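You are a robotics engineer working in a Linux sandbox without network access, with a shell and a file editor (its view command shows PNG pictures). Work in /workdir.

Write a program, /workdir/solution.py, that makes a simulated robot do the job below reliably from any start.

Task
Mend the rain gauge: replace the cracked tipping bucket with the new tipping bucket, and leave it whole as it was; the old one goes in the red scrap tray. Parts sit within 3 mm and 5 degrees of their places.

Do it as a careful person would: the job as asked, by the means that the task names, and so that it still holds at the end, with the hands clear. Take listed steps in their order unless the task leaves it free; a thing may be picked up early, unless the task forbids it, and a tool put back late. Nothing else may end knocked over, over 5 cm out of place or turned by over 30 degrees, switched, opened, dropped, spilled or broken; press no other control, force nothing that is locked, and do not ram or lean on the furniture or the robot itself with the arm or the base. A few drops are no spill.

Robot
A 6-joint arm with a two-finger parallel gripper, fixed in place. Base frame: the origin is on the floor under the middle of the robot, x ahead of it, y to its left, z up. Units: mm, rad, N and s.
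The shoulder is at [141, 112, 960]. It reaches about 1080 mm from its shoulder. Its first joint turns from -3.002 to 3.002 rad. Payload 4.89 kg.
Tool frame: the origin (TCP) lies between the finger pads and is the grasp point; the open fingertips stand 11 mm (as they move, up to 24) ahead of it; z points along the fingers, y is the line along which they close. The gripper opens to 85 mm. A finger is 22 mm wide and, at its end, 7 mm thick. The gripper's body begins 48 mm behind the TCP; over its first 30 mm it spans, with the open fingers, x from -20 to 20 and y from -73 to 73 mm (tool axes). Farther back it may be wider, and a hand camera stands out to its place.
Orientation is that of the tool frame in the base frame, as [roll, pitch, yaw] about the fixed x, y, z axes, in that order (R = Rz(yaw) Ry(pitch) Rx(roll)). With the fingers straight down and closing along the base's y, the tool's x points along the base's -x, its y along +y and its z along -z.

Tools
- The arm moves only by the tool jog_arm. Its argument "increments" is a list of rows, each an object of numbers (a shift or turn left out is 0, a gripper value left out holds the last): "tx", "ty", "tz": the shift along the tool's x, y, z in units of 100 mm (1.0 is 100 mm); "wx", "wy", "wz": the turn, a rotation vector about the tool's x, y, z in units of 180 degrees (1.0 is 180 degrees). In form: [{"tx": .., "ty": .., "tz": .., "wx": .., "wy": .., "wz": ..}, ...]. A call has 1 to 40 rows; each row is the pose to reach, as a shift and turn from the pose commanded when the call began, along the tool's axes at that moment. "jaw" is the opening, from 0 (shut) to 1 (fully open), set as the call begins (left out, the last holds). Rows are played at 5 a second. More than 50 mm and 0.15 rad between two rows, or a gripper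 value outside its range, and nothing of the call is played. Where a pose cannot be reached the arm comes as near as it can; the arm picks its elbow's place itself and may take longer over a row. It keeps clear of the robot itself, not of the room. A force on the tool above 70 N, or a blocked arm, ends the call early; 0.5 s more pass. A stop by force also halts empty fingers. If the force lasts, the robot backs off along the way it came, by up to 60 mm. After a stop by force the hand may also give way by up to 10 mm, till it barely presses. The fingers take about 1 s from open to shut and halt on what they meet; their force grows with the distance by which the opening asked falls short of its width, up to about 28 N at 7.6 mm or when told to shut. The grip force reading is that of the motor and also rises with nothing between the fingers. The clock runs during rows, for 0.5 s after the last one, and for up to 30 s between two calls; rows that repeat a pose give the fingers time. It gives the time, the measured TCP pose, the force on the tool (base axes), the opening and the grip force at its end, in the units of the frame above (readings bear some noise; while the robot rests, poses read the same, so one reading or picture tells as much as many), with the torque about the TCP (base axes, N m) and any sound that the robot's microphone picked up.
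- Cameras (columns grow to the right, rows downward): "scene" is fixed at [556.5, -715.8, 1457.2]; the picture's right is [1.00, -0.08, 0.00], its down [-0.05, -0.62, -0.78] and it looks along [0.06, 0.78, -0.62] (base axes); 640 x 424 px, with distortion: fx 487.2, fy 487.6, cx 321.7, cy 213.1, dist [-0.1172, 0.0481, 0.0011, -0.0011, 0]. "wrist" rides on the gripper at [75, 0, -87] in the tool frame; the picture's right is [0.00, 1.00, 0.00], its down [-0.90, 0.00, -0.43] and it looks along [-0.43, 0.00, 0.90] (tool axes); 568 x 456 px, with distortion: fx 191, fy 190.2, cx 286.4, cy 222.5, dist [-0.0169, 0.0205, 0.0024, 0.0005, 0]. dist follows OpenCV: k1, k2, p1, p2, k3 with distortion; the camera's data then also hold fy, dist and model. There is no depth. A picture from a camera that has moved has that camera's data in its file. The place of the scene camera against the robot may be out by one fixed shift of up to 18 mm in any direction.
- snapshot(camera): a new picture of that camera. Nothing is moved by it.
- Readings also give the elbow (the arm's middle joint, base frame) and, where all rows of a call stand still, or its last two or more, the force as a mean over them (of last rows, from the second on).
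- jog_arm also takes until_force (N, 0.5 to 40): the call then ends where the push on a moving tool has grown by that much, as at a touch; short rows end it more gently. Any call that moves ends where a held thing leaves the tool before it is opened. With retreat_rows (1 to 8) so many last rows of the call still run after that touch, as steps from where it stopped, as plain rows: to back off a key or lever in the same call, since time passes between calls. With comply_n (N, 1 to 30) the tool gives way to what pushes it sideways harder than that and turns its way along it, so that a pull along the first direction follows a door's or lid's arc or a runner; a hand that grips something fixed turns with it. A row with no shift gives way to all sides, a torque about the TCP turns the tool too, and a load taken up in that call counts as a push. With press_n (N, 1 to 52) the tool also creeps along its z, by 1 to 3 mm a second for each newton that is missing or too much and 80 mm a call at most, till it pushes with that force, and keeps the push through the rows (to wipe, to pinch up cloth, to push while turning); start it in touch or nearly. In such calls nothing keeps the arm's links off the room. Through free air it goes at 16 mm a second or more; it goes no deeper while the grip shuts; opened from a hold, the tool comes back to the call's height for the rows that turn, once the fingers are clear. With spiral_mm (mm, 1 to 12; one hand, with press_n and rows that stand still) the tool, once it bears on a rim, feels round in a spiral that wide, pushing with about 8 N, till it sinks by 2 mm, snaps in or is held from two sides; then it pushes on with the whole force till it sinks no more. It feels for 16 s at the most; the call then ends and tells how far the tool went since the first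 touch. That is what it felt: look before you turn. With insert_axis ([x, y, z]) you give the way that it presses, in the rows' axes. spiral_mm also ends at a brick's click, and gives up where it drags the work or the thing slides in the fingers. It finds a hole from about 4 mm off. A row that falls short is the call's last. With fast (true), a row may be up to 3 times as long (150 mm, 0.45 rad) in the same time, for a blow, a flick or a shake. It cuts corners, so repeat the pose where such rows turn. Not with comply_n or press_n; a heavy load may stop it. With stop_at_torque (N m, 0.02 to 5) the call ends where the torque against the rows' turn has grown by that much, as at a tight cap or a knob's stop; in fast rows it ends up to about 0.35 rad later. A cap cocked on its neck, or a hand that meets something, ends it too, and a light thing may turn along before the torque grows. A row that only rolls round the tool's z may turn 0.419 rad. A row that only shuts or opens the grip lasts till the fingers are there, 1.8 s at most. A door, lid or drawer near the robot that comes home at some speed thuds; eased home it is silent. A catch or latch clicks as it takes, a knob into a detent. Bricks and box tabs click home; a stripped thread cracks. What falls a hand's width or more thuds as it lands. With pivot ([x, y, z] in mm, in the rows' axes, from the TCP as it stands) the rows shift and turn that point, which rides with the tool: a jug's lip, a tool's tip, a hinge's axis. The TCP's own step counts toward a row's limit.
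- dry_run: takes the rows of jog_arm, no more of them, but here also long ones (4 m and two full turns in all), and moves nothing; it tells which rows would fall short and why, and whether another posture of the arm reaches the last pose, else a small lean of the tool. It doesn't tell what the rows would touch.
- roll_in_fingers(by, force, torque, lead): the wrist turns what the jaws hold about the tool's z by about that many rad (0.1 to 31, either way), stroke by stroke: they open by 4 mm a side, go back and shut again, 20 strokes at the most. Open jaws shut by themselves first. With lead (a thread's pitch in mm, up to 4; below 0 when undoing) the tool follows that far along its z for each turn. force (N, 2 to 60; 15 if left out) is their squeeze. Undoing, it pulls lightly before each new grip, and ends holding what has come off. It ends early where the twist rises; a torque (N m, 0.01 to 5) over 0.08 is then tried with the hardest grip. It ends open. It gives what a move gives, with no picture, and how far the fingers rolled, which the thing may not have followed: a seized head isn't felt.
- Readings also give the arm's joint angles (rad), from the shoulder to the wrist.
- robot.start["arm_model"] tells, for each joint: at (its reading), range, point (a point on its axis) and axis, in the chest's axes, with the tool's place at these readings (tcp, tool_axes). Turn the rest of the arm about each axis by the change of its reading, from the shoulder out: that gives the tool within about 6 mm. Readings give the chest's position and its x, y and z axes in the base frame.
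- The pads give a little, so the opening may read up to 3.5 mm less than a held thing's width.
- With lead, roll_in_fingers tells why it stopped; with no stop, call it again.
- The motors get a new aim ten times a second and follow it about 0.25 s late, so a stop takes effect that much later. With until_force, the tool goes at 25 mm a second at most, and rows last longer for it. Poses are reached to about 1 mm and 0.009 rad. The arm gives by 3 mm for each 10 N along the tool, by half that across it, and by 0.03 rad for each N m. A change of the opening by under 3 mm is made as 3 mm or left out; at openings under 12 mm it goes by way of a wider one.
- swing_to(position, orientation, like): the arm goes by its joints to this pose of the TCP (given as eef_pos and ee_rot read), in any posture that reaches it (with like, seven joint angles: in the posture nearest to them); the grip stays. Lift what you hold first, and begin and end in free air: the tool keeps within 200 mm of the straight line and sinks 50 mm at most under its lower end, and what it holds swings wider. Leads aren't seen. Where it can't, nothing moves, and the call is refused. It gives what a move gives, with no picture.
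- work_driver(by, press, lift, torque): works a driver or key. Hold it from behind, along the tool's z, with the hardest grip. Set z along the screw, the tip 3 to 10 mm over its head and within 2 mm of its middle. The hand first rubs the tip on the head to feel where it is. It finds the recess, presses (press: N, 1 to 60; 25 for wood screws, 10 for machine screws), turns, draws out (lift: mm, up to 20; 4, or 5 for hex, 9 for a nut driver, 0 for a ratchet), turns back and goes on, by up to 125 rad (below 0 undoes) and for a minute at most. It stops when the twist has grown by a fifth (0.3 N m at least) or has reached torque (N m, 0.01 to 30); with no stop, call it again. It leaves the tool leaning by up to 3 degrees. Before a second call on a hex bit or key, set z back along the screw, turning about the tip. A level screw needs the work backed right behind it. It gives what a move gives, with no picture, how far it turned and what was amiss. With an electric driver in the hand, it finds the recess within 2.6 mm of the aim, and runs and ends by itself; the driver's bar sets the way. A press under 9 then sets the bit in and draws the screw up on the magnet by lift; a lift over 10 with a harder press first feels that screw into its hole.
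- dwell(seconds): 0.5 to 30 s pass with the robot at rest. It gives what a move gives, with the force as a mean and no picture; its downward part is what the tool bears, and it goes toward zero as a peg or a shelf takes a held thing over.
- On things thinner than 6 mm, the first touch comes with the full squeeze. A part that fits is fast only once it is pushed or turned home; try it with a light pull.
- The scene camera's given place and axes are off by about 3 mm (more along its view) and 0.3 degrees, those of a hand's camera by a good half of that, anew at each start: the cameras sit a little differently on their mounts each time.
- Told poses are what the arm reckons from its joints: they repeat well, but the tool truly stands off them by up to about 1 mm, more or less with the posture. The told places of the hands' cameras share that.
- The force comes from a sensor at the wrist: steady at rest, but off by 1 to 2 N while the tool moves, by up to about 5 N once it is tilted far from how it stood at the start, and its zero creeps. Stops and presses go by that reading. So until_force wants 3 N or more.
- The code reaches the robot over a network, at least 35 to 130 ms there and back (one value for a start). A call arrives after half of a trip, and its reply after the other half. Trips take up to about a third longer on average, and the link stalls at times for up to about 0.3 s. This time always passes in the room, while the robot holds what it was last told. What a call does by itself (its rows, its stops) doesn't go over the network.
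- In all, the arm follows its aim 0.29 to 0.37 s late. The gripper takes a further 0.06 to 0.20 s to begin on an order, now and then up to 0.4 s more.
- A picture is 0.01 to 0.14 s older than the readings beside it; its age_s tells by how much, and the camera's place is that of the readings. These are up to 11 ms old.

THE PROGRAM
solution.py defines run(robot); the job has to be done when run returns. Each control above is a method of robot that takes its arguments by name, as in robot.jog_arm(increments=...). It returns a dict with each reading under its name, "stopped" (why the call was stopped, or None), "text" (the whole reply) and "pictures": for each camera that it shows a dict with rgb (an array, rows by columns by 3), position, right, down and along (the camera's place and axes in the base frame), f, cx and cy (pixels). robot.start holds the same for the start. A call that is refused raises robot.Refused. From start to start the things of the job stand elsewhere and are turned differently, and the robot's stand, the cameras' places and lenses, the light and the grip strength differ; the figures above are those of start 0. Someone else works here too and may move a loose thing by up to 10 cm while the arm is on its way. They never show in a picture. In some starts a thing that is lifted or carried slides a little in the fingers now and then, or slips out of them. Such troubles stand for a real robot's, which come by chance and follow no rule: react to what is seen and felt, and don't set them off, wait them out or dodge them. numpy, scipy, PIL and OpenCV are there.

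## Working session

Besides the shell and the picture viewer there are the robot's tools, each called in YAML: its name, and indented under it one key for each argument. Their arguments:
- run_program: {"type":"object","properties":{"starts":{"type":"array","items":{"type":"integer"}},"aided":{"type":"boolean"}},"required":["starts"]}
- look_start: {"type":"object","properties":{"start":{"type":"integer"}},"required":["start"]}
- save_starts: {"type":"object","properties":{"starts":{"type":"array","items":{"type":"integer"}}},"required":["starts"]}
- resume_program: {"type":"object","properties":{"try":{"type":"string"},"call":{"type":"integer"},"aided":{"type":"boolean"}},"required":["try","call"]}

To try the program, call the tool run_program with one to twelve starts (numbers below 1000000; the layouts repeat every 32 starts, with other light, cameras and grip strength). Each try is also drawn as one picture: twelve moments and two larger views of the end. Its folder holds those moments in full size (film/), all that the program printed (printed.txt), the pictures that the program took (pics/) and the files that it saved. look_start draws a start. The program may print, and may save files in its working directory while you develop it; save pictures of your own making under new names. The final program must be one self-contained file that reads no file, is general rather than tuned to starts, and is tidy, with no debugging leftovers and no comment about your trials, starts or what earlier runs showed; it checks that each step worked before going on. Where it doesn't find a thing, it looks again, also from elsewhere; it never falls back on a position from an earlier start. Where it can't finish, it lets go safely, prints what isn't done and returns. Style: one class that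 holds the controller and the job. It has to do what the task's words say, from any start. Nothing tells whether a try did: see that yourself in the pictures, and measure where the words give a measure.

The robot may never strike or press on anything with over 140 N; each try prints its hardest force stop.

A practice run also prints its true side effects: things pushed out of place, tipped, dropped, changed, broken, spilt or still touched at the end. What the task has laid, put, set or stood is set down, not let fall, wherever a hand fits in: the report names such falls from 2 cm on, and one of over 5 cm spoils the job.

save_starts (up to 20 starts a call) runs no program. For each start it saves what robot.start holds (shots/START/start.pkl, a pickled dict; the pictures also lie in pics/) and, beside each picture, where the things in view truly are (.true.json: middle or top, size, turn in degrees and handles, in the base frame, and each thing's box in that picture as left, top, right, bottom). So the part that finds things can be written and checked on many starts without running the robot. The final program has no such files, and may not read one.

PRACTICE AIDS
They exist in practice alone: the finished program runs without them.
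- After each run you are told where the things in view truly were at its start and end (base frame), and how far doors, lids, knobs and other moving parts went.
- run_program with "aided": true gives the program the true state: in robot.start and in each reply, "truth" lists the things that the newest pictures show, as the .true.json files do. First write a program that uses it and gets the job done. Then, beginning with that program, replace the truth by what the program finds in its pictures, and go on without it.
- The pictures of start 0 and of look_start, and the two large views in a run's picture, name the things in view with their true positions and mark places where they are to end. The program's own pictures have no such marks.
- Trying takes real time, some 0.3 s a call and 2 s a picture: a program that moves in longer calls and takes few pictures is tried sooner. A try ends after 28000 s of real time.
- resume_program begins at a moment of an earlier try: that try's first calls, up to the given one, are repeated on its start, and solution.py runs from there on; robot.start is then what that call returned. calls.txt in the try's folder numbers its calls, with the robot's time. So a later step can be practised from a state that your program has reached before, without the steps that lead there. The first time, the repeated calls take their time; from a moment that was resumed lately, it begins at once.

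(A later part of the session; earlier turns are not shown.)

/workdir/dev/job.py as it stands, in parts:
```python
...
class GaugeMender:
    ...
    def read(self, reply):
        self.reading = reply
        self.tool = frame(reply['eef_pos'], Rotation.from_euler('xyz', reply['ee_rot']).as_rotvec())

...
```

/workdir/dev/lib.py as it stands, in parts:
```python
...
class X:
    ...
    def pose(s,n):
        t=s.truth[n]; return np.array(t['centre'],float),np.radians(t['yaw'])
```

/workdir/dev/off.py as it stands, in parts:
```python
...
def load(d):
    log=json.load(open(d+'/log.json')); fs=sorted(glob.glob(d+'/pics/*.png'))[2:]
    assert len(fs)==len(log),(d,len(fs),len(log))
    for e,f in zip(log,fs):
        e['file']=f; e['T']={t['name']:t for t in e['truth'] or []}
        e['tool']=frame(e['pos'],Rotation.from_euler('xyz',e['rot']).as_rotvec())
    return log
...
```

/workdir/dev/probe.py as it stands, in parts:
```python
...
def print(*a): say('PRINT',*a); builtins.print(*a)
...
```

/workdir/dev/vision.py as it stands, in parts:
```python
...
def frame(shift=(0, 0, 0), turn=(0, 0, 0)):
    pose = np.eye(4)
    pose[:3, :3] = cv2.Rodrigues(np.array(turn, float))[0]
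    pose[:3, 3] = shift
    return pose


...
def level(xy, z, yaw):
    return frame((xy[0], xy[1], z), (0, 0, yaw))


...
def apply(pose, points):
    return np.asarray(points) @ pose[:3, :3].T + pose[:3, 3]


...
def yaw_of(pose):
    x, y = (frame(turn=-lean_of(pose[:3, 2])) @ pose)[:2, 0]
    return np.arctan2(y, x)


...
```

```bash
cd /workdir && cat dev/pf.sh; grep -E 'pic|DROP' runs/020_start47/trace.txt | sed -n 12,24p; ls runs/020_start47; grep -v -E '  fit|pic' runs/020_start51/trace.txt | awk '/DROP/{f=1} f' | cut -c1-220 | sed -n 60,140p
```

```text
# usage: pf.sh run idx... -> file names of logged pictures
d=runs/$1; shift; for i in "$@"; do ls $d/pics/*.png | sed -n "$((i+3))p"; done
      #31 pic 9
    #34 pic 10
  DROP 2 pivot clip f=0.17 tilt=0.36 <707.9,-546.5,844.0 y46.2 t20.4v> rel base [-17.85  48.79 106.  ]
    #44 pic 11
      #46 pic 12
      #48 pic 13
      #50 pic 14
    #61 pic 15
      #63 pic 16
      #65 pic 17
      #67 pic 18
    #78 pic 19
      #80 pic 20
calls.txt
film
film.png
log.json
pics
printed.txt
solution.py
trace.txt
  put_down <461.2,586.8,746.0 y166.1 t0.0v>
    #138 t=309.4 <490.3,715.6,840.9 y-133.7 t0.1v> e=[ 0.1  -0.13  0.57] F=[-1.0, -0.1, -1.0] w=24.6 g=32.5  
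    HOLD new bucket [ 4.64 -0.59 23.82] [173.42   0.23  47.7 ] <487.6,711.9,817.1 y-133.8 t30.9v> TRUE [491.0, 716.0, 808.0] z[779.0, 836.0] y-132.0 t150
    #140 t=313.6 <476.2,583.2,840.7 y166.4 t30.5v> e=[-0.12  0.14 -0.59] F=[-1.1, 0.2, 1.0] w=24.6 g=31.9  
    HOLD new bucket [ 4.53 -0.7  23.86] [173.5    0.13  47.35] <460.5,586.2,822.4 y166.3 t0.1v> TRUE [461.0, 587.0, 812.0] z[800.0, 824.0] y168.0 t179
    #142 t=317.2 <477.1,584.1,795.3 y166.4 t30.5v> e=[0.11 0.37 0.05] F=[-1.3, -0.5, 0.9] w=24.6 g=31.9  
    GAP 0.1 foot [164.91 132.95   9.04]
    #143 t=320.4 <477.2,584.2,778.7 y166.4 t30.5v> e=[ 0.21  0.47 11.45] F=[-1.3, -0.4, 1.8] w=24.6 g=31.3 STOP 
    GAP 11.5 foot [164.77 132.96  -7.56]
    let_go 738.0
      #144 t=322.2 <477.2,584.2,778.7 y166.4 t30.5v> e=[ 0.2   0.43 -0.02] F=[-1.5, -0.7, 1.1] w=34.3 g=0.0  
      #145 t=324.0 <477.2,584.0,808.5 y166.4 t30.5v> e=[ 0.2   0.23 -0.22] F=[-1.6, 0.0, 0.6] w=34.3 g=0.1  
      #146 t=325.6 <477.1,584.0,869.6 y166.4 t30.5v> e=[ 0.04  0.16 -0.4 ] F=[-1.6, 0.0, 0.6] w=34.3 g=0.0  
      #147 t=327.8 <476.9,583.9,869.7 y166.2 t0.3v> e=[-0.17  0.01 -0.18] F=[-1.1, -0.2, 0.7] w=34.3 g=0.1  
      #148 t=329.7 <476.9,583.9,869.7 y166.2 t0.2v> e=[-0.17  0.01 -0.18] F=[-1.1, -0.2, 0.7] w=84.6 g=0.1  
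  search new bucket
    #149 t=331.3 <461.1,586.8,949.7 y166.2 t0.3v> e=[-0.36 -0.4  -0.3 ] F=[-0.5, 0.5, -0.4] w=84.6 g=0.1  
    #150 t=332.4 <461.3,586.8,949.5 y166.2 t0.2v> e=[-0.05 -0.28 -0.41] F=[-0.7, 0.5, -0.3] w=84.6 g=0.0  
    examine new bucket [458.5  590.19 750.7 ]
      #152 t=334.6 <458.9,590.2,870.4 y139.8 t0.2v> e=[0.4  0.01 0.4 ] F=[-1.7, 0.1, 0.5] w=84.6 g=0.0  
      #154 t=339.7 <458.7,590.0,869.5 y-105.3 t0.0v> e=[ 0.2  -0.19 -0.5 ] F=[-0.9, 0.0, 0.5] w=84.6 g=0.1  
      #156 t=344.7 <458.4,590.1,869.9 y9.1 t0.1v> e=[-0.1  -0.09 -0.1 ] F=[-0.1, 0.4, 0.0] w=84.6 g=0.1  
    EXAMINED new bucket True <461.1,587.7,761.0 y167.6 t0.0v> TRUE [461.0, 587.0, 812.0] z[800.0, 824.0] y168.0 t179
  #158 t=354.7 <441.8,591.9,870.0 y-12.1 t45.1v> e=[-0.27 -0.01  0.  ] F=[-1.8, -0.5, -0.8] w=84.6 g=0.1  
  #159 t=356.6 <441.7,591.9,870.1 y-12.2 t45.2v> e=[-0.37 -0.01  0.1 ] F=[-2.0, -0.4, -0.6] w=39.8 g=0.0  
  #160 t=362.3 <442.1,592.2,778.7 y-12.1 t45.1v> e=[0.03 0.29 6.25] F=[-1.0, 0.3, -0.4] w=39.8 g=0.0 STOP 
  GAP 6.3
  #161 t=363.5 <442.4,591.4,780.6 y-12.1 t45.2v> e=[ 0.33 -0.51 -0.11] F=[-1.6, 0.0, -0.5] w=39.8 g=0.0  
  grip new bucket 24
    #162 t=365.1 <442.4,591.5,780.7 y-12.1 t45.2v> e=[ 0.33 -0.41 -0.01] F=[-1.7, 0.0, -0.6] w=24.2 g=32.4  
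    #163 t=367.1 <442.1,591.5,795.2 y-12.1 t45.2v> e=[ 0.03 -0.41  0.49] F=[-1.7, 0.1, -1.2] w=24.2 g=32.1  
  put_down <468.9,586.0,738.0 y-12.4 t90.0>
    #164 t=368.8 <442.0,591.7,842.7 y-12.1 t45.2v> e=[-0.07 -0.21 -0.34] F=[-1.4, -0.7, -1.5] w=24.2 g=32.0  
    HOLD new bucket [-0.69  0.06 28.46] [ -0.37 133.72  -0.03] <461.3,587.5,822.2 y167.6 t1.1v> TRUE [461.0, 588.0, 812.0] z[799.0, 824.0] y168.0 t179
    #166 t=373.1 <487.8,581.6,844.3 y-12.1 t44.9v> e=[-0.25  0.14  0.59] F=[-2.7, 0.0, 0.4] w=24.2 g=32.1  
    HOLD new bucket [-0.8   0.1  28.79] [ -0.37 133.29  -0.03] <467.4,586.1,824.5 y-12.4 t88.4> TRUE [457.0, 588.0, 825.0] z[789.0, 861.0] y-21.0 t89
    #168 t=376.0 <488.9,581.5,810.5 y-12.1 t43.3v> e=[ 0.17 -0.18  0.09] F=[-2.5, -0.7, 0.5] w=24.2 g=31.4  
    GAP 0.1 foot [160.89 139.62  22.1 ]
    #169 t=379.2 <488.8,581.4,794.1 y-12.2 t43.4v> e=[ 0.07 -0.28 11.69] F=[-2.5, 0.5, 1.5] w=24.2 g=31.6 STOP 
    GAP 11.7 foot [161.01 139.58   5.72]
    let_go 738.0
      #170 t=380.9 <488.8,581.4,794.1 y-12.2 t43.4v> e=[ 0.05 -0.26  0.01] F=[-2.1, 0.4, 0.5] w=33.9 g=0.0  
      #171 t=382.7 <488.8,581.7,824.1 y-12.2 t43.3v> e=[0.05 0.04 0.01] F=[-1.9, -1.0, 0.3] w=33.9 g=0.1  
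      #172 t=384.2 <489.0,581.6,870.0 y-12.2 t43.3v> e=[ 0.23 -0.07  0.  ] F=[-2.4, -0.1, 0.5] w=33.9 g=0.0  
      #173 t=386.8 <489.1,581.6,870.2 y-12.0 t0.1v> e=[ 0.26 -0.05  0.2 ] F=[-0.8, -0.1, 0.5] w=33.9 g=0.1  
      #174 t=388.8 <489.1,581.6,870.2 y-12.0 t0.1v> e=[ 0.26 -0.05  0.2 ] F=[-0.7, -0.4, 0.4] w=85.0 g=0.0  
  search new bucket
    #175 t=395.9 <469.1,585.7,949.7 y167.7 t0.2v> e=[ 0.2   0.03 -0.3 ] F=[-0.3, -0.8, 0.2] w=85.0 g=0.0  
    #176 t=397.1 <469.1,585.7,949.6 y167.8 t0.2v> e=[ 0.14  0.02 -0.31] F=[-0.3, -0.7, 0.2] w=85.0 g=0.2  
    examine new bucket [412.86 598.98 750.7 ]
      #178 t=399.6 <412.6,599.0,869.6 y130.4 t0.3v> e=[-0.26  0.02 -0.4 ] F=[-0.4, -0.2, -0.4] w=85.0 g=0.1  
      #180 t=404.7 <412.4,598.7,869.6 y-115.2 t0.2v> e=[-0.46 -0.28 -0.4 ] F=[-0.4, -0.3, 0.2] w=85.0 g=0.1  
      #182 t=409.8 <412.5,599.0,869.8 y-0.4 t0.1v> e=[-0.36  0.02 -0.2 ] F=[-0.5, 0.3, -0.2] w=85.0 g=0.1  
    EXAMINED new bucket True <410.9,598.0,760.0 y167.8 t30.6v> TRUE [417.0, 597.0, 750.0] z[722.0, 778.0] y168.0 t149
  #184 t=424.7 <415.1,597.5,870.4 y167.8 t0.1v> e=[0.17 0.38 0.4 ] F=[-1.0, -0.4, -0.4] w=85.0 g=0.0  
  #185 t=426.4 <415.1,597.5,870.5 y167.8 t0.1v> e=[0.17 0.38 0.5 ] F=[-1.0, -0.3, -0.4] w=40.6 g=0.1  
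  #186 t=432.0 <415.3,597.4,781.0 y167.8 t0.1v> e=[0.37 0.28 0.37] F=[-0.5, -0.2, 0.5] w=40.6 g=0.1  
  GAP 0.4
  grip new bucket 24
    #187 t=433.6 <416.2,596.5,783.0 y167.9 t0.3v> e=[ 1.16 -0.7   2.26] F=[1.2, -2.1, 6.2] w=25.0 g=31.8  
    #188 t=435.5 <414.8,597.3,795.2 y167.8 t0.1v> e=[-0.24  0.1   0.46] F=[-1.6, 0.1, -0.3] w=24.6 g=31.7  
  put_down <461.2,586.8,746.0 y167.7 t0.0v>
    #189 t=437.3 <414.9,597.1,832.1 y167.8 t0.1v> e=[-0.14 -0.1  -0.35] F=[-0.7, -0.3, 0.0] w=24.6 g=32.2  
    HOLD new bucket [ 6.74 -0.46 23.17] [169.72   0.17  59.11] <408.2,598.1,808.9 y167.7 t38.3v> TRUE [416.0, 597.0, 800.0] z[771.0, 828.0] y170.0 t148
    #191 t=439.3 <414.9,597.0,836.4 y167.8 t0.1v> e=[-0.1  -0.17  0.07] F=[-0.8, 0.0, -0.2] w=24.6 g=32.0  
    #192 t=441.5 <477.2,583.1,836.5 y168.1 t30.6v> e=[0.   0.07 0.17] F=[-1.6, 0.2, 0.2] w=24.6 g=31.8  
    HOLD new bucket [ 6.58 -0.7  23.38] [169.62   0.06  59.35] <459.9,586.1,819.7 y167.9 t8.0v> TRUE [462.0, 586.0, 808.0] z[795.0, 821.0] y170.0 t178
    #194 t=445.0 <480.9,583.4,790.8 y168.1 t38.5v> e=[ 0.22 -0.04 -0.37] F=[-1.4, -0.2, 0.8] w=24.6 g=31.9  
    GAP -0.4 foot [165.15 133.31   8.6 ]
    #195 t=448.0 <480.7,583.6,776.3 y168.0 t38.6v> e=[ 0.02  0.16 13.13] F=[-1.9, -0.7, 1.3] w=24.6 g=32.0 STOP 
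    GAP 13.1 foot [165.09 132.97  -5.86]
    let_go 738.0
      #196 t=449.7 <480.7,583.6,776.3 y168.1 t38.5v> e=[-0.02  0.17 -0.  ] F=[-2.0, -0.6, 0.4] w=35.1 g=0.1  
      #197 t=451.5 <480.6,583.3,806.3 y168.1 t38.5v> e=[-0.12 -0.13 -0.  ] F=[-1.5, -0.5, -0.6] w=35.1 g=0.0  
      #198 t=453.0 <480.5,583.4,869.8 y168.1 t38.5v> e=[-0.18  0.01 -0.2 ] F=[-2.1, -0.5, -0.2] w=35.1 g=0.1  
      #199 t=455.4 <479.8,583.4,869.5 y168.0 t0.2v> e=[-0.83  0.01 -0.44] F=[-0.6, -0.5, -0.4] w=35.1 g=0.0  
      #200 t=457.3 <479.8,583.4,869.6 y168.0 t0.2v> e=[-0.83  0.01 -0.34] F=[-0.2, -0.6, -0.4] w=85.0 g=0.1  
  search new bucket
    #201 t=458.9 <460.9,587.1,949.7 y168.0 t0.0v> e=[-0.34  0.13 -0.3 ] F=[-0.3, -0.4, -0.3] w=85.0 g=0.0  
    #202 t=460.1 <460.9,586.9,949.7 y168.0 t0.0v> e=[-0.24 -0.11 -0.21] F=[-0.3, -0.5, -0.2] w=85.0 g=0.0  
    examine new bucket [456.51 590.48 750.7 ]
```

```bash
cd /workdir && cat dev/mont.py && python3 dev/mont.py /tmp/m.png 2 1.3 all $(sh dev/pf.sh 020_start47 11 12 13 14)
```

```text
import sys,cv2,numpy as np
# usage: mont.py out cols scale x0,y0,x1,y1|all files...
out,cols,sc,box=sys.argv[1],int(sys.argv[2]),float(sys.argv[3]),sys.argv[4]
g=1.0
fs=sys.argv[5:]
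if fs[0].startswith('g='): g=float(fs[0][2:]); fs=fs[1:]
ims=[]
for f in fs:
    im=cv2.imread(f)
    if box!='all':
        x0,y0,x1,y1=map(int,box.split(',')); im=im[y0:y1,x0:x1]
    im=(255*(im/255.)**g).astype(np.uint8)
    im=cv2.resize(im,None,fx=sc,fy=sc,interpolation=cv2.INTER_CUBIC if sc>=1 else cv2.INTER_AREA)
    p=f.split('/'); cv2.putText(im,(p[1] if len(p)>2 else '')[-9:]+' '+p[-1][:-4],(3,14),0,0.45,(0,255,255),1); ims.append(im)
h=max(i.shape[0] for i in ims); w=max(i.shape[1] for i in ims)
ims=[cv2.copyMakeBorder(i,0,h-i.shape[0],0,w-i.shape[1],0) for i in ims]
while len(ims)%cols: ims.append(ims[0]*0)
cv2.imwrite(out,np.vstack([np.hstack(ims[i:i+cols]) for i in range(0,len(ims),cols)]))
```

View /tmp/m.png

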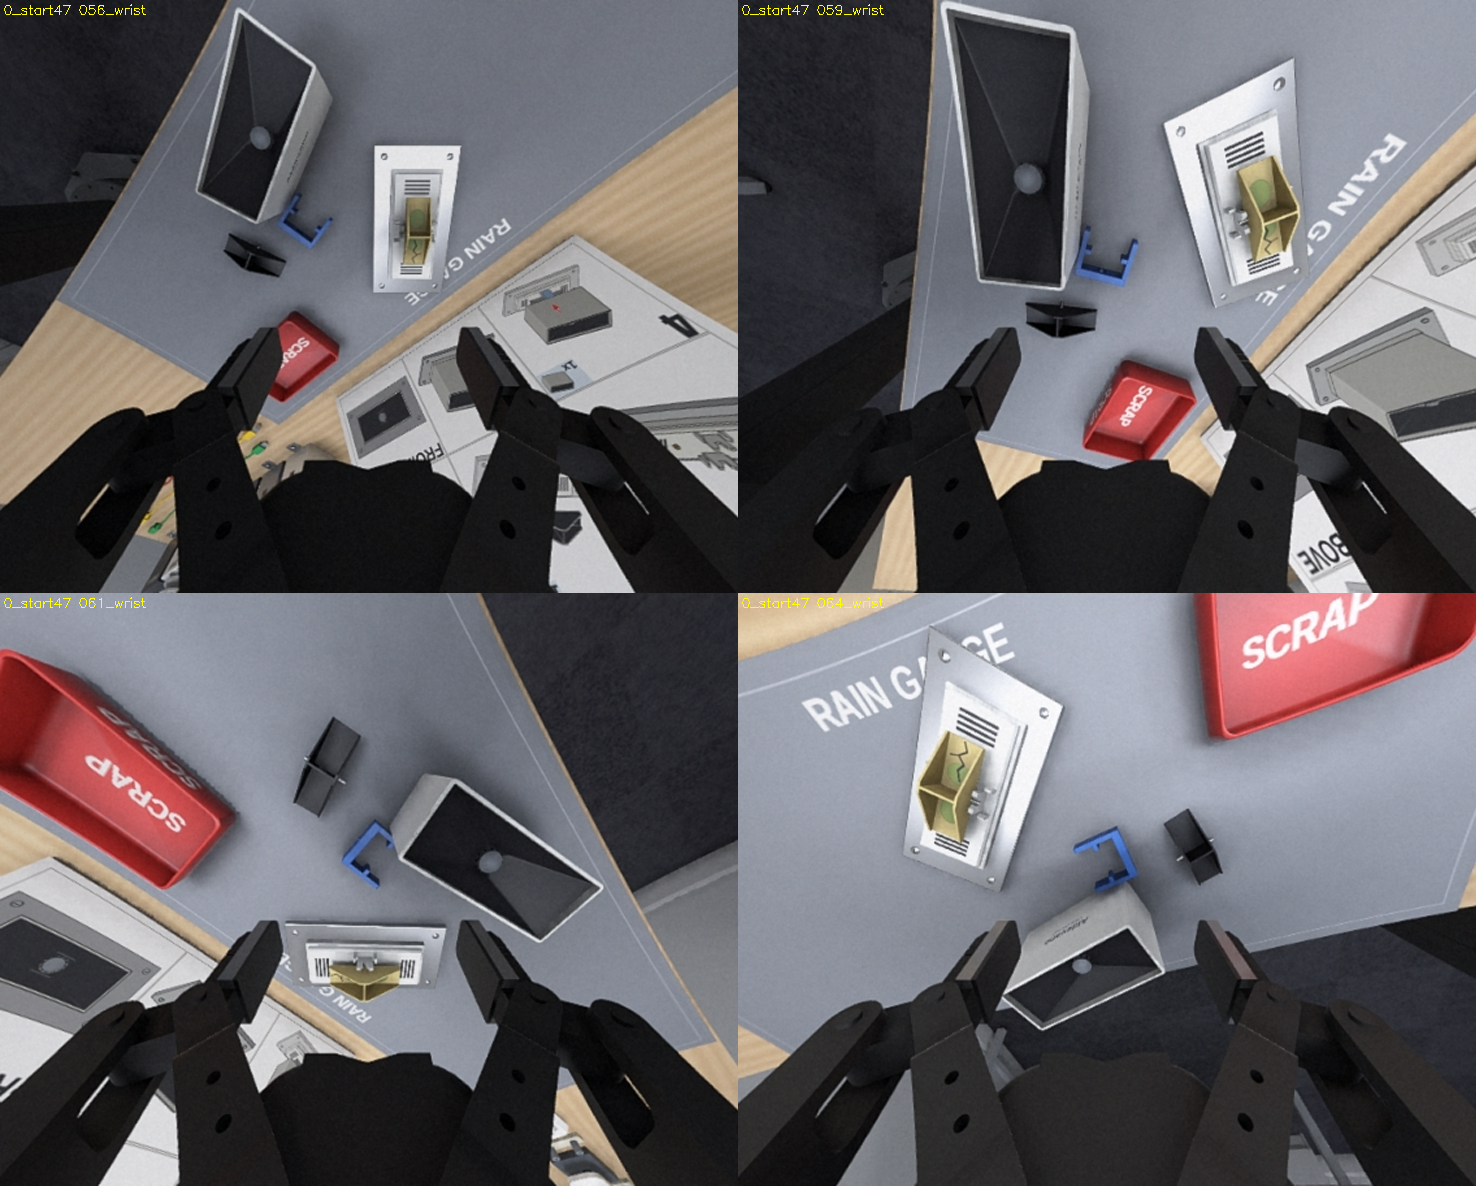

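```bash
cd /workdir
cp dev/job.py dev/job_v3.py; cp dev/vision.py dev/vision_v3.py
grep -v -E '  fit|pic' runs/020_start49/trace.txt | awk '/DROP/{f=1} f' | grep -v -E '^\s+#' | cut -c1-200 | head -90
```

```text
  DROP 6 funnel cover f=0.66 tilt=-0.00 <380.3,668.1,879.0 y-73.9 t0.0v> rel base [ 89.03  24.42 141.  ]
PRINT Trouble: test drop.
recover
  search funnel cover
    examine funnel cover [326.46 689.82 823.  ]
    EXAMINED funnel cover False <380.3,668.0,738.0 y-73.9 t0.0> TRUE [437.0, 689.0, 769.0] z[738.0, 800.0] y-70.0 t96
    examine funnel cover [251.84 791.83 823.  ]
    EXAMINED funnel cover False <380.3,668.0,738.0 y-73.9 t0.0> TRUE [437.0, 689.0, 769.0] z[738.0, 800.0] y-70.0 t96
    examine funnel cover [440.55 679.87 797.  ]
    EXAMINED funnel cover True <475.0,702.2,764.2 y-69.8 t84.1> TRUE [437.0, 689.0, 769.0] z[738.0, 800.0] y-70.0 t96
  GAP 0.4
  grip funnel cover 80
  put_down <517.1,736.8,738.0 y-55.3 t90.0v>
    HOLD funnel cover [  0.37 -39.93   8.69] [89.97  0.45 -0.2 ] <474.9,702.1,838.6 y-69.8 t84.1> TRUE [437.0, 690.0, 843.0] z[812.0, 874.0] y-70.0 t96
    HOLD funnel cover [  0.37 -39.93   8.69] [89.97  0.45 -0.2 ] <517.1,736.9,842.9 y-55.0 t89.8v> TRUE [483.0, 714.0, 843.0] z[815.0, 871.0] y-55.0 t90
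    GAP 0.1 foot [ 87.58 177.7   26.85]
    GAP 12.0 foot [ 87.69 177.87  10.67]
    let_go 738.0
  search funnel cover
    examine funnel cover [490.78 706.62 797.  ]
    EXAMINED funnel cover True <517.0,737.3,765.0 y-54.8 t90.0> TRUE [484.0, 715.0, 765.0] z[738.0, 792.0] y-55.0 t90
  GAP -0.0
  grip funnel cover 80
  put_down <517.0,737.3,738.0 y35.2 t90.0>
    HOLD funnel cover [-0.44 39.67 27.24] [-42.14 100.5  100.93] <516.7,737.7,862.8 y-54.7 t90.0> TRUE [483.0, 716.0, 863.0] z[836.0, 890.0] y-55.0 t90
    HOLD funnel cover [-0.44 39.67 27.24] [-42.14 100.5  100.93] <517.5,738.9,865.6 y-141.9 t84.5v> TRUE [486.0, 715.0, 858.0] z[791.0, 925.0] y-109.0 t85
    GAP -0.2 foot [ 86.63 178.41  65.8 ]
    GAP 15.9 foot [ 86.83 177.97  53.84]
    let_go 738.0
  search funnel cover
    examine funnel cover [501.28 731.56 797.  ]
    EXAMINED funnel cover False <517.1,738.0,800.0 y35.4 t90.0> TRUE [485.0, 718.0, 800.0] z[738.0, 862.0] y6.0 t90
    examine funnel cover [557.18 628.14 867.  ]
    EXAMINED funnel cover False <517.1,738.0,800.0 y35.4 t90.0> TRUE [485.0, 718.0, 800.0] z[738.0, 862.0] y6.0 t90
    examine funnel cover [557.88 598.03 867.  ]
    EXAMINED funnel cover False <517.1,738.0,800.0 y35.4 t90.0> TRUE [485.0, 718.0, 800.0] z[738.0, 862.0] y6.0 t90
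    examine funnel cover [303.45 620.94 823.  ]
    EXAMINED funnel cover False <517.1,738.0,800.0 y35.4 t90.0> TRUE [485.0, 718.0, 800.0] z[738.0, 862.0] y6.0 t90
    examine funnel cover [548.64 709.29 797.  ]
    EXAMINED funnel cover False <517.1,738.0,800.0 y35.4 t90.0> TRUE [485.0, 718.0, 800.0] z[738.0, 862.0] y6.0 t90
    examine funnel cover [220.74 789.39 823.  ]
    EXAMINED funnel cover False <517.1,738.0,800.0 y35.4 t90.0> TRUE [485.0, 718.0, 800.0] z[738.0, 862.0] y6.0 t90
    examine funnel cover [ 395.  1031.3  867. ]
PRINT Trouble: a place is out of reach.
recover
  search funnel cover
    examine funnel cover [497.96 738.91 797.  ]
    EXAMINED funnel cover False <517.1,738.0,800.0 y35.4 t90.0> TRUE [485.0, 718.0, 800.0] z[738.0, 862.0] y6.0 t90
    examine funnel cover [556.85 613.26 867.  ]
    EXAMINED funnel cover False <517.1,738.0,800.0 y35.4 t90.0> TRUE [485.0, 718.0, 800.0] z[738.0, 862.0] y6.0 t90
    examine funnel cover [577.44 583.51 823.  ]
    EXAMINED funnel cover False <517.1,738.0,800.0 y35.4 t90.0> TRUE [485.0, 718.0, 800.0] z[738.0, 862.0] y6.0 t90
    examine funnel cover [303.77 621.36 823.  ]
    EXAMINED funnel cover False <517.1,738.0,800.0 y35.4 t90.0> TRUE [485.0, 718.0, 800.0] z[738.0, 862.0] y6.0 t90
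    examine funnel cover [548.88 709.42 797.  ]
    EXAMINED funnel cover False <517.1,738.0,800.0 y35.4 t90.0> TRUE [485.0, 718.0, 800.0] z[738.0, 862.0] y6.0 t90
    examine funnel cover [220.59 788.46 823.  ]
    EXAMINED funnel cover False <517.1,738.0,800.0 y35.4 t90.0> TRUE [485.0, 718.0, 800.0] z[738.0, 862.0] y6.0 t90
    examine funnel cover [ 394.72 1030.98  867.  ]
PRINT Trouble: a place is out of reach.
recover
  search funnel cover
    examine funnel cover [497.92 738.23 797.  ]
    EXAMINED funnel cover False <517.1,738.0,800.0 y35.4 t90.0> TRUE [485.0, 718.0, 800.0] z[738.0, 862.0] y6.0 t90
    examine funnel cover [557.45 627.75 867.  ]
    EXAMINED funnel cover False <517.1,738.0,800.0 y35.4 t90.0> TRUE [485.0, 718.0, 800.0] z[738.0, 862.0] y6.0 t90
    examine funnel cover [577.34 584.23 823.  ]
    EXAMINED funnel cover False <517.1,738.0,800.0 y35.4 t90.0> TRUE [485.0, 718.0, 800.0] z[738.0, 862.0] y6.0 t90
    examine funnel cover [548.93 709.34 797.  ]
    EXAMINED funnel cover True <455.0,693.0,800.0 y-142.6 t90.0v> TRUE [485.0, 718.0, 800.0] z[738.0, 862.0] y6.0 t90
  GAP 0.2
  grip funnel cover 54
PRINT Trouble: the fingers missed the funnel cover.
recover
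  search funnel cover
    examine funnel cover [515.95 734.97 797.  ]
    EXAMINED funnel cover False <455.0,693.0,800.0 y-142.6 t90.0v> TRUE [485.0, 718.0, 800.0] z[738.0, 862.0] y6.0 t90
    examine funnel cover [576.6 551.6 797. ]
    EXAMINED funnel cover False <455.0,693.0,800.0 y-142.6 t90.0v> TRUE [485.0, 718.0, 800.0] z[738.0, 862.0] y6.0 t90
    examine funnel cover [481.1  709.43 867.  ]
    EXAMINED funnel cover True <454.0,693.1,800.0 y-142.7 t90.0> TRUE [485.0, 718.0, 800.0] z[738.0, 862.0] y6.0 t90
  GAP -0.2
  grip funnel cover 54
PRINT Trouble: the fingers missed the funnel cover.
recover
  search funnel cover
    examine funnel cover [516.63 734.64 797.  ]
    EXAMINED funnel cover False <454.0,693.1,800.0 y-142.7 t90.0> TRUE [485.0, 717.0, 800.0] z[738.0, 862.0] y6.0 t90
    examine funnel cover [576.66 551.05 797.  ]
    EXAMINED funnel cover False <454.0,693.1,800.0 y-142.7 t90.0> TRUE [485.0, 717.0, 800.0] z[738.0, 862.0] y6.0 t90
```

```bash
cd /workdir && python3 - <<'E'
import pickle,numpy as np
s=pickle.load(open('shots/0/start.pkl','rb'))
np.set_printoptions(precision=3,suppress=True)
for k,v in s['arm_model'].items(): print(k,v)
print([k for k in s])
E
```

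```text
at [-0.62902, -0.17017, 0.0, 2.06368, 1.89613, 1.5708, -0.62849]
range [[-2.96706, 2.96706], [-1.65806, 1.95477], [0.0, 0.0], [0.03491, 2.86234], [-1.15192, 4.76475], [-2.96706, 2.96706], [-3.05433, 3.05433]]
point [[60.0, 0.0, 0.0], [141.2, 111.6, 0.0], [141.2, 111.6, 0.0], [5.9, 48.0, 418.9], [306.5, -170.7, 294.5], [381.2, -68.0, 294.5], [462.3, -127.0, 194.8]]
axis [[0.0, 0.0, 1.0], [0.5883, 0.8086, 0.0], [0.0, 0.0, 0.0], [0.5883, 0.8086, 0.0], [-0.5883, -0.8086, 0.0], [-0.8086, 0.5883, -0.0026], [0.0021, -0.0016, -1.0]]
slides [False, False, False, False, False, False, False]
tcp [462.6, -127.2, 52.7]
tool_axes [[-1.0, 0.0006, -0.0021], [0.0006, 1.0, -0.0016], [0.0021, -0.0016, -1.0]]
['stopped', 'text', 'time_s', 'eef_pos', 'ee_rot', 'contact_force', 'ft_torque', 'width', 'grasp_force', 'joint angles', 'elbow', 'chest position', 'chest axes', 'pictures', 'arm_model']
```

```bash
cd /workdir && grep -E 'pic|DROP|examine|EXAMINED' runs/020_start49/trace.txt | awk '/DROP/{f=1} f' | cut -c1-100 | sed -n 20,50p; cat dev/exam.py; cat dev/off.py
```

```text
    #206 pic 62
    examine funnel cover [490.78 706.62 797.  ]
      #208 pic 63
      #210 pic 64
      #212 pic 65
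    EXAMINED funnel cover True <517.0,737.3,765.0 y-54.8 t90.0> TRUE [484.0, 715.0, 765.0] z[738.0, 
    #220 pic 66
    #222 pic 67
    #232 pic 68
    examine funnel cover [501.28 731.56 797.  ]
      #234 pic 69
      #236 pic 70
      #238 pic 71
    EXAMINED funnel cover False <517.1,738.0,800.0 y35.4 t90.0> TRUE [485.0, 718.0, 800.0] z[738.0, 
    examine funnel cover [557.18 628.14 867.  ]
      #241 pic 72
      #243 pic 73
      #245 pic 74
    EXAMINED funnel cover False <517.1,738.0,800.0 y35.4 t90.0> TRUE [485.0, 718.0, 800.0] z[738.0, 
    examine funnel cover [557.88 598.03 867.  ]
      #247 pic 75
      #249 pic 76
      #251 pic 77
    EXAMINED funnel cover False <517.1,738.0,800.0 y35.4 t90.0> TRUE [485.0, 718.0, 800.0] z[738.0, 
    #254 pic 78
    examine funnel cover [303.45 620.94 823.  ]
      #256 pic 79
      #258 pic 80
      #260 pic 81
    EXAMINED funnel cover False <517.1,738.0,800.0 y35.4 t90.0> TRUE [485.0, 718.0, 800.0] z[738.0, 
    examine funnel cover [548.64 709.29 797.  ]
from off import *
import re
def cal(d):
    m=re.search(r'MOUNT \[(.*?)\] \[(.*?)\]',open(d+'/trace.txt').read()); return frame(np.array(m[1].split(),float),np.array(m[2].split(),float)/1e3)
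def desc(P): return f"{P[:3,3]} yaw {np.degrees(yaw_of(P)):.1f} tilt {np.degrees(np.arccos(np.clip(P[2,2],-1,1))):.1f}"
if __name__=='__main__':
  import sys
  for d in sorted(glob.glob('runs/'+sys.argv[1]+'*')):
    log=load(d); M=cal(d); board=board_of(log); L=open(d+'/trace.txt').read().split('\n')
    for k,l in enumerate(L):
        m=re.match(r'\s*examine (\w+ \w+) \[(.*)\]',l)
        if not m: continue
        name=m[1]; pt=np.array(m[2].split(),float); idx=[]
        for l2 in L[k:]:
            if ' pic ' in l2: idx.append(int(l2.split()[-1]))
            if len(idx)==3: break
        if len(idx)<3: continue
        vs=[view(log[i],M) for i in idx]; T=[log[i]['T'].get(TN[name]) for i in idx]; T=[t for t in T if t]
        if not T: continue
        T=T[0]; t=time.time()
        for look in [THINGS[name]]+(FACES if name==COVER else []):
            if look.colour==LIGHT:
                B=[true(e,BASE) for e in log if TN[BASE] in e['T']][0]
                for v in vs: v.hidden|=paint(v,PLATE,B,2)
            f=fit_freely(vs,look,board,pt)
            P=f and f.pose@getattr(look,'lie',np.eye(4))
            print(d[5:],idx[0],name,f and f'{f.support:.2f} c={apply(P,(0,0,THINGS[name].size[2]/2))} {desc(P)}','| TRUE',T['centre'],T['yaw'],T['tilt'],f'{time.time()-t:.1f}s')
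import sys,json,glob,pickle,time
sys.path.insert(0,'/workdir/dev')
from vision import *
np.set_printoptions(precision=2,suppress=True,linewidth=200)
TN={BASE:'rain gauge base',COVER:'funnel cover',CLIP:'pivot clip',OLD:'cracked tipping bucket',NEW:'new tipping bucket',TRAY:'red scrap tray'}
def load(d):
    log=json.load(open(d+'/log.json')); fs=sorted(glob.glob(d+'/pics/*.png'))[2:]
    assert len(fs)==len(log),(d,len(fs),len(log))
    for e,f in zip(log,fs):
        e['file']=f; e['T']={t['name']:t for t in e['truth'] or []}
        e['tool']=frame(e['pos'],Rotation.from_euler('xyz',e['rot']).as_rotvec())
    return log
def pic(f):
    p=json.load(open(f[:-4]+'.json')); p['rgb']=cv2.imread(f)[:,:,::-1].copy(); return p
def view(e,mount=np.eye(4)):
    v=make_view(pic(e['file']),mount)
    if e['cam']=='wrist': v.hidden=paint(v,hand_solids(e['width']),e['tool'],3)
    return v
def tagged(log,tag,k=0):
    m=[e for e in log if e['tag']==tag]; return m[k] if len(m)>k else None
def true(e,n):
    t=e['T'][TN.get(n,n)]; return level(t['centre'],t['foot_top_z'][0],np.radians(t['yaw']))
def err(p,t): 
    d=inv(t)@p; return np.r_[d[:3,3],np.degrees(wrap(2*yaw_of(d))/2)]
def calib(log):
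    es=[tagged(log,t) for t in('side cover','high funnel cover','at funnel cover')]
    T=true(es[0],COVER)
    return fit_shape([view(e) for e in es],MOUTH,DARK,level(T[:2,3],754,yaw_of(es[2]['tool'])),[3,3,0,0,0,.03],[2,2,2,.002,.002,.002])
def board_of(log):
    for e in log:
        if 'grey kit board' in e['T']: return raised(true(e,'grey kit board'),8)
RUNS=['runs/008_start28']+sorted(glob.glob('runs/009_*'))
def calib(log):
    es=[tagged(log,t) for t in('survey','side cover','high funnel cover','at funnel cover')]
    T=true(es[1],COVER); P0=level(T[:2,3],754,yaw_of(es[3]['tool']))
    a=fit_shape([view(e) for e in es[:3]],MOUTH,DARK,P0,[5,5,0,0,0,.05],[2.5,2.5,2.5,.003,.003,.003],reaches=(8,6,4,3,2,1.5,1.5))
    b=fit_shape([view(e,a.mount) for e in es],MOUTH,DARK,a.pose,[2,2,0,0,0,.01],[2,2,2,.002,.002,.002]); b.mount=a.mount@b.mount
    lens=np.mean([inv(e['tool'])@view(e).told for e in log if e['cam']=='wrist'],0)
    for e in log:
        if e['cam']=='wrist': e['tool']=view(e).told@inv(lens)
    return b
def overlay(v,solids,pose,box=None,sc=6,g=0.6,colour=None):
    pts,n=outline(v,solids,pose); px=project(v,apply(pose,pts))
    if box is None:
        a=project(v,apply(pose,np.concatenate(solids))); c=(a.min(0)+a.max(0))/2; h=max(np.ptp(a,axis=0))/2+10
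        box=[int(c[0]-h),int(c[1]-h),int(c[0]+h),int(c[1]+h)]; sc=600/(box[2]-box[0])
    x0,y0,x1,y1=box; P=100
    im=cv2.copyMakeBorder(np.uint8(255*(v.rgb[...,::-1]/255)**g),P,P,P,P,0)[y0+P:y1+P,x0+P:x1+P]
    im=cv2.resize(im,None,fx=sc,fy=sc,interpolation=cv2.INTER_CUBIC)
    if colour is not None: off,fall=find_edges(v.rgb@np.float32(colour),px,n,1.5)
    for i,p in enumerate(px):
        q=(p+0.5-(x0,y0))*sc
        c=(0,255,0) if colour is None or (abs(off[i])<.8 and fall[i]>6) else ((0,0,255) if fall[i]<=6 else (0,255,255))
        cv2.circle(im,(int(q[0]),int(q[1])),2,c,-1)
    return cv2.resize(im,(600,600))
def show(ims,cols=3,out='/tmp/m.png'):
    ims=list(ims)
    while len(ims)%cols: ims.append(ims[0]*0)
    cv2.imwrite(out,np.vstack([np.hstack(ims[i:i+cols]) for i in range(0,len(ims),cols)]))
```

```bash
cd /workdir && python3 dev/mont.py /tmp/m.png 3 1.0 all $(sh dev/pf.sh 020_start49 68 69 70 71 62 63)
```

```text
(no output)
```

View /tmp/m.png

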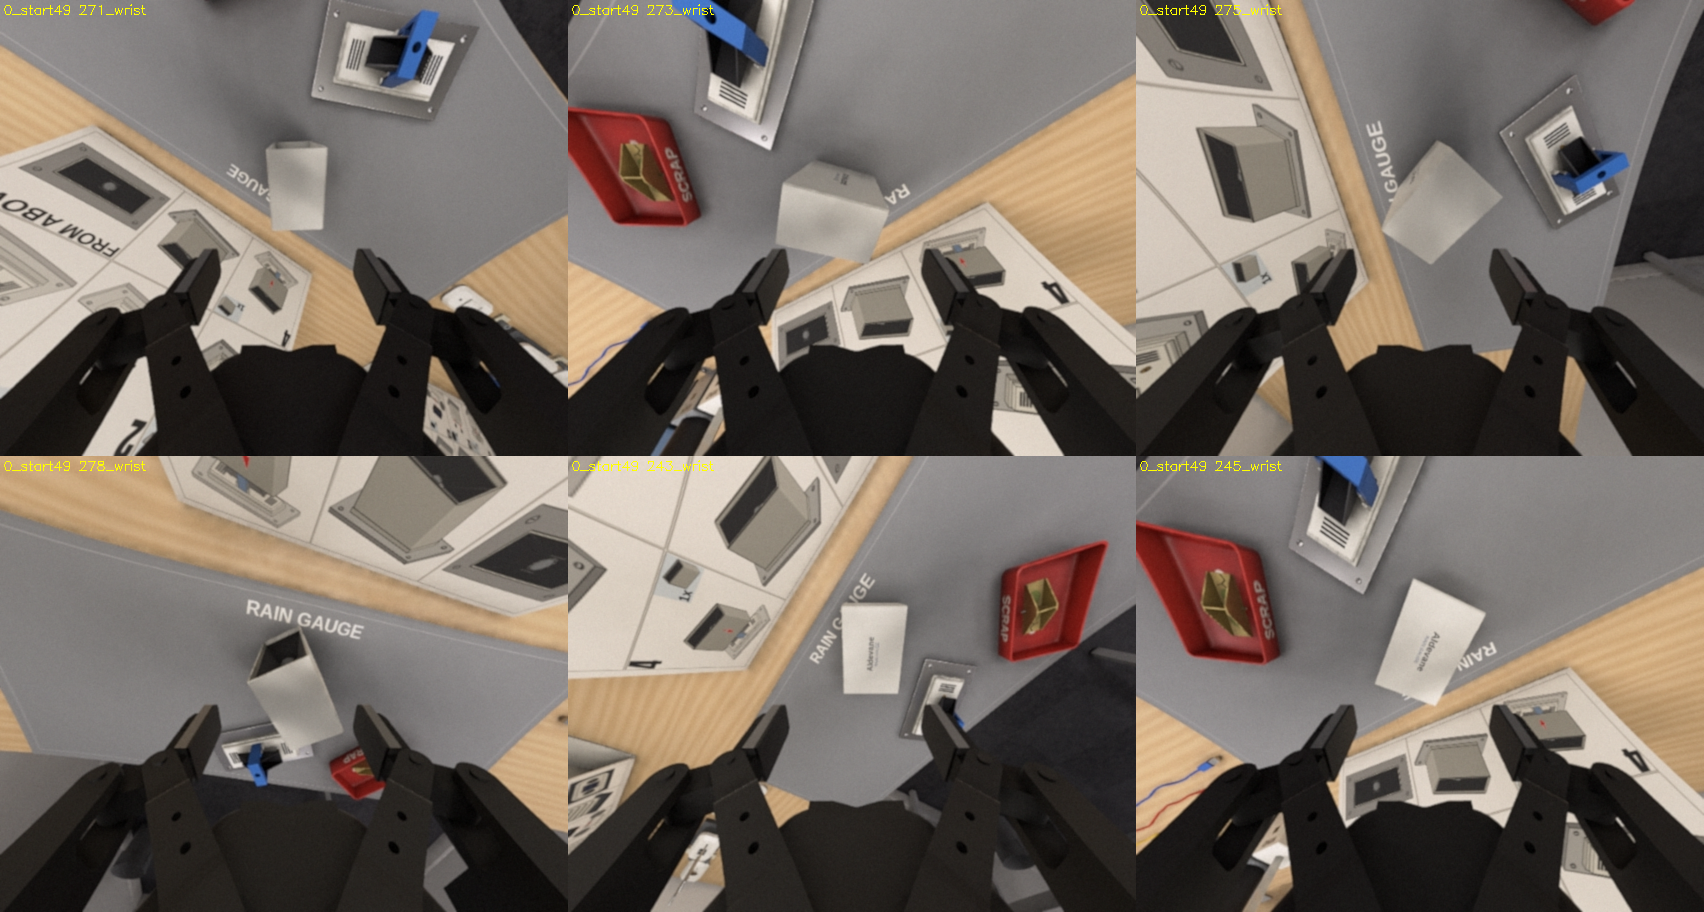

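```bash
cd /workdir && grep -n -i "reach" runs/020_start46/calls.txt | head -3; sed -n 95,99p runs/020_start46/calls.txt | cut -c1-300; cat > /tmp/r.py <<'E'
from off import *
import pickle
s=pickle.load(open('shots/14/start.pkl','rb')); print(s['arm_model']['point'][0],s['chest position'])
axis=np.array(s['arm_model']['point'][0][:2]); sz=s['chest position'][2]
log=load('runs/020_start46')
DOWN=frame(turn=(np.pi,0,0))
def reach(P,exact):
    w=apply(P,(0,0,-242)); d=w[:2]-axis
    pan=np.arctan2(d[1],d[0])-np.arcsin(133.3/norm(d)); u=np.array([np.cos(pan),np.sin(pan)])
    o=(P[:2,3]-axis)/norm(P[:2,3]-axis)
    lean=np.arctan2(P[:2,2]@(u if exact else o),-P[2,2])
    return np.hypot(d@u-100*np.cos(lean),w[2]-100*np.sin(lean)-sz)
import re
for l in open('runs/020_start46/calls.txt').read().split('\n')[94:100]: print(l[:200])
# pose of the bucket and the grasp as the program made it
for tilt in (24,25.6):
  for sgn in (1,-1):
    for p in ((505.3,732.7,870),(504.4,730.3,817.4),(505.6,732.6,801.4)):
        P=level(p,p[2],np.radians(-66.5))@frame(turn=(sgn*np.radians(tilt),0,0))@DOWN
        print(tilt,sgn,p,P[:3,2],reach(P,0),reach(P,1))
E
PYTHONPATH=$PYTHONPATH:dev python3 /tmp/r.py
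```

```text
95 203.4 s jog_arm
96 205.4 s jog_arm
97 209.0 s jog_arm
98 210.3 s jog_arm
99 211.9 s jog_arm
[60.0, 0.0, 0.0] [-0.0, 0.1, 959.9]
95 203.4 s jog_arm
96 205.4 s jog_arm
97 209.0 s jog_arm
98 210.3 s jog_arm
99 211.9 s jog_arm
100 213.9 s jog_arm
24 1 (505.3, 732.7, 870) [ 0.37  0.16 -0.91] 680.5358331883717 680.9825327444845
24 1 (504.4, 730.3, 817.4) [ 0.37  0.16 -0.91] 672.474252412793 673.0767543646461
24 1 (505.6, 732.6, 801.4) [ 0.37  0.16 -0.91] 674.237502631177 674.8852183323586
24 -1 (505.3, 732.7, 870) [-0.37 -0.16 -0.91] 852.2576600361161 854.3205798746089
24 -1 (504.4, 730.3, 817.4) [-0.37 -0.16 -0.91] 841.1495377731454 843.0135330899758
24 -1 (505.6, 732.6, 801.4) [-0.37 -0.16 -0.91] 841.7348483634356 843.5301474346483
25.6 1 (505.3, 732.7, 870) [ 0.4   0.17 -0.9 ] 675.9172784748348 676.4350306275593
25.6 1 (504.4, 730.3, 817.4) [ 0.4   0.17 -0.9 ] 668.2155650264573 668.8917864835423
25.6 1 (505.6, 732.6, 801.4) [ 0.4   0.17 -0.9 ] 670.0964921425201 670.8182095864707
25.6 -1 (505.3, 732.7, 870) [-0.4  -0.17 -0.9 ] 858.1639629022536 860.4428042257896
25.6 -1 (504.4, 730.3, 817.4) [-0.4  -0.17 -0.9 ] 847.1534473648431 849.2248371299239
25.6 -1 (505.6, 732.6, 801.4) [-0.4  -0.17 -0.9 ] 847.7624706934122 849.7619956922273
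```

```bash
cd /workdir && cat >> /tmp/r.py <<'E'
print()
def reachable(pose,exact):
    o=(pose[:2,3]-axis)/norm(pose[:2,3]-axis)
    for e in np.radians(np.arange(36)):
        L=frame(turn=(o[1]*e,-o[0]*e,0))@pose; L[:3,3]=pose[:3,3]
        if reach(L,exact)<813: return L
for p in ((505.3,732.7,870),(505.6,732.6,801.4)):
    P=level(p,p[2],np.radians(-71.8))@frame(turn=(-np.radians(36),0,0))@DOWN
    for ex in (0,1):
        L=reachable(P,ex); print(p,ex,L[:3,2],np.degrees(np.arccos(-L[2,2])),np.degrees(yaw_of(L)),reach(L,0),reach(L,1))
E
PYTHONPATH=$PYTHONPATH:dev python3 /tmp/r.py | tail -4
```

```text
(505.3, 732.7, 870) 0 [-0.42  0.05 -0.91] 24.835757079603244 -68.11478173497173 810.1760512098258 814.010367863908
(505.3, 732.7, 870) 1 [-0.41  0.06 -0.91] 24.434924406363727 -67.91477088400582 805.8845045306966 809.6275965262556
(505.6, 732.6, 801.4) 0 [-0.43  0.02 -0.9 ] 25.724340592108945 -68.5172105153993 809.0800723486849 812.3927382774451
(505.6, 732.6, 801.4) 1 [-0.43  0.02 -0.9 ] 25.724340592108945 -68.5172105153993 809.0800723486849 812.3927382774451
```

```bash
cd /workdir && cat > solution.py <<'E'
def run(robot):
    print(robot.start['text'])
    print(robot.dry_run(increments=[{'tz':0.05},{'tz':0.1},{'tz':0.2}])['text'])
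E
```

```text
(no output)
```

resume_program:
  try: "020_start46"
  call: 97

```text
start 46: the program ran to its end; ended at 209 s after 1 calls; force stops 0; side effects: none; picture: runs/021_start46/film.png
truly, at the start (base frame, mm): rain gauge base middle [491.0, 747.0, 757.0], turned -76.0 degrees; new tipping bucket middle [320.0, 646.0, 749.0], turned -89.0 degrees; funnel cover middle [491.0, 747.0, 794.0], turned -76.0 degrees; scrap top [488.0, 515.0, 742.0], turned -90.0 degrees
truly, at the end (base frame, mm): rain gauge base middle [491.0, 747.0, 757.0], turned -76.0 degrees; new tipping bucket middle [496.0, 732.0, 779.0], turned -73.0 degrees; pivot clip middle [388.0, 704.0, 759.0], turned -165.0 degrees; funnel cover middle [298.0, 824.0, 778.0], turned -91.0 degrees; cracked tipping bucket middle [488.0, 516.0, 753.0], turned -90.0 degrees; scrap top [488.0, 515.0, 742.0], turned -90.0 degrees; grey kit board middle [398.0, 775.0, 734.0], turned -90.0 degrees; leaflet middle [716.0, 739.0, 863.0], turned -87.0 degrees; red scrap tray middle [488.0, 515.0, 753.0], turned -90.0 degrees; blue plug middle [474.0, 300.0, 736.0], turned 0.0 degrees; yellow plug middle [552.0, 300.0, 736.0], turned 0.0 degrees
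time_s: 209.0
eef_pos: [504.6, 730.2, 817.4]
ee_rot: [2.726, 0.167, -1.203]
contact_force: [-1.4, 1.3, 1.7]
ft_torque: [-0.15, -0.26, 0.04]
width: 40.0
grasp_force: 0.0
joint angles: [0.78, 1.419, 0.0, 0.038, 1.127, 1.265, -1.246]
elbow: [353.9, 300.0, 1023.9]
out of reach, approached as far as the arm can: row 14 (row 14: joint 3 at its end (1 is at the shoulder); short by 4.0 mm and 0.017 rad)
joints allow a turn about the tool's z of: [4.189, -1.745]
chest position: [-0.2, 0.0, 960.0]
chest axes: [[1.0, 0.0, 0.0], [0.0, 1.0, 0.0], [0.0, 0.0, 1.0]]
every row is in reach
```

```bash
cd /workdir && cat >> /tmp/r.py <<'E'
P=frame([504.6,730.2,817.4],Rotation.from_euler('xyz',[2.726,0.167,-1.203]).as_rotvec()); print(P[:3,2],np.degrees(yaw_of(P)),reach(P,0),reach(P,1))
E
PYTHONPATH=$PYTHONPATH:dev python3 /tmp/r.py | tail -1
```

```text
[-0.43 -0.   -0.9 ] -66.90493296483619 813.6463493386634 817.0125118287382
```

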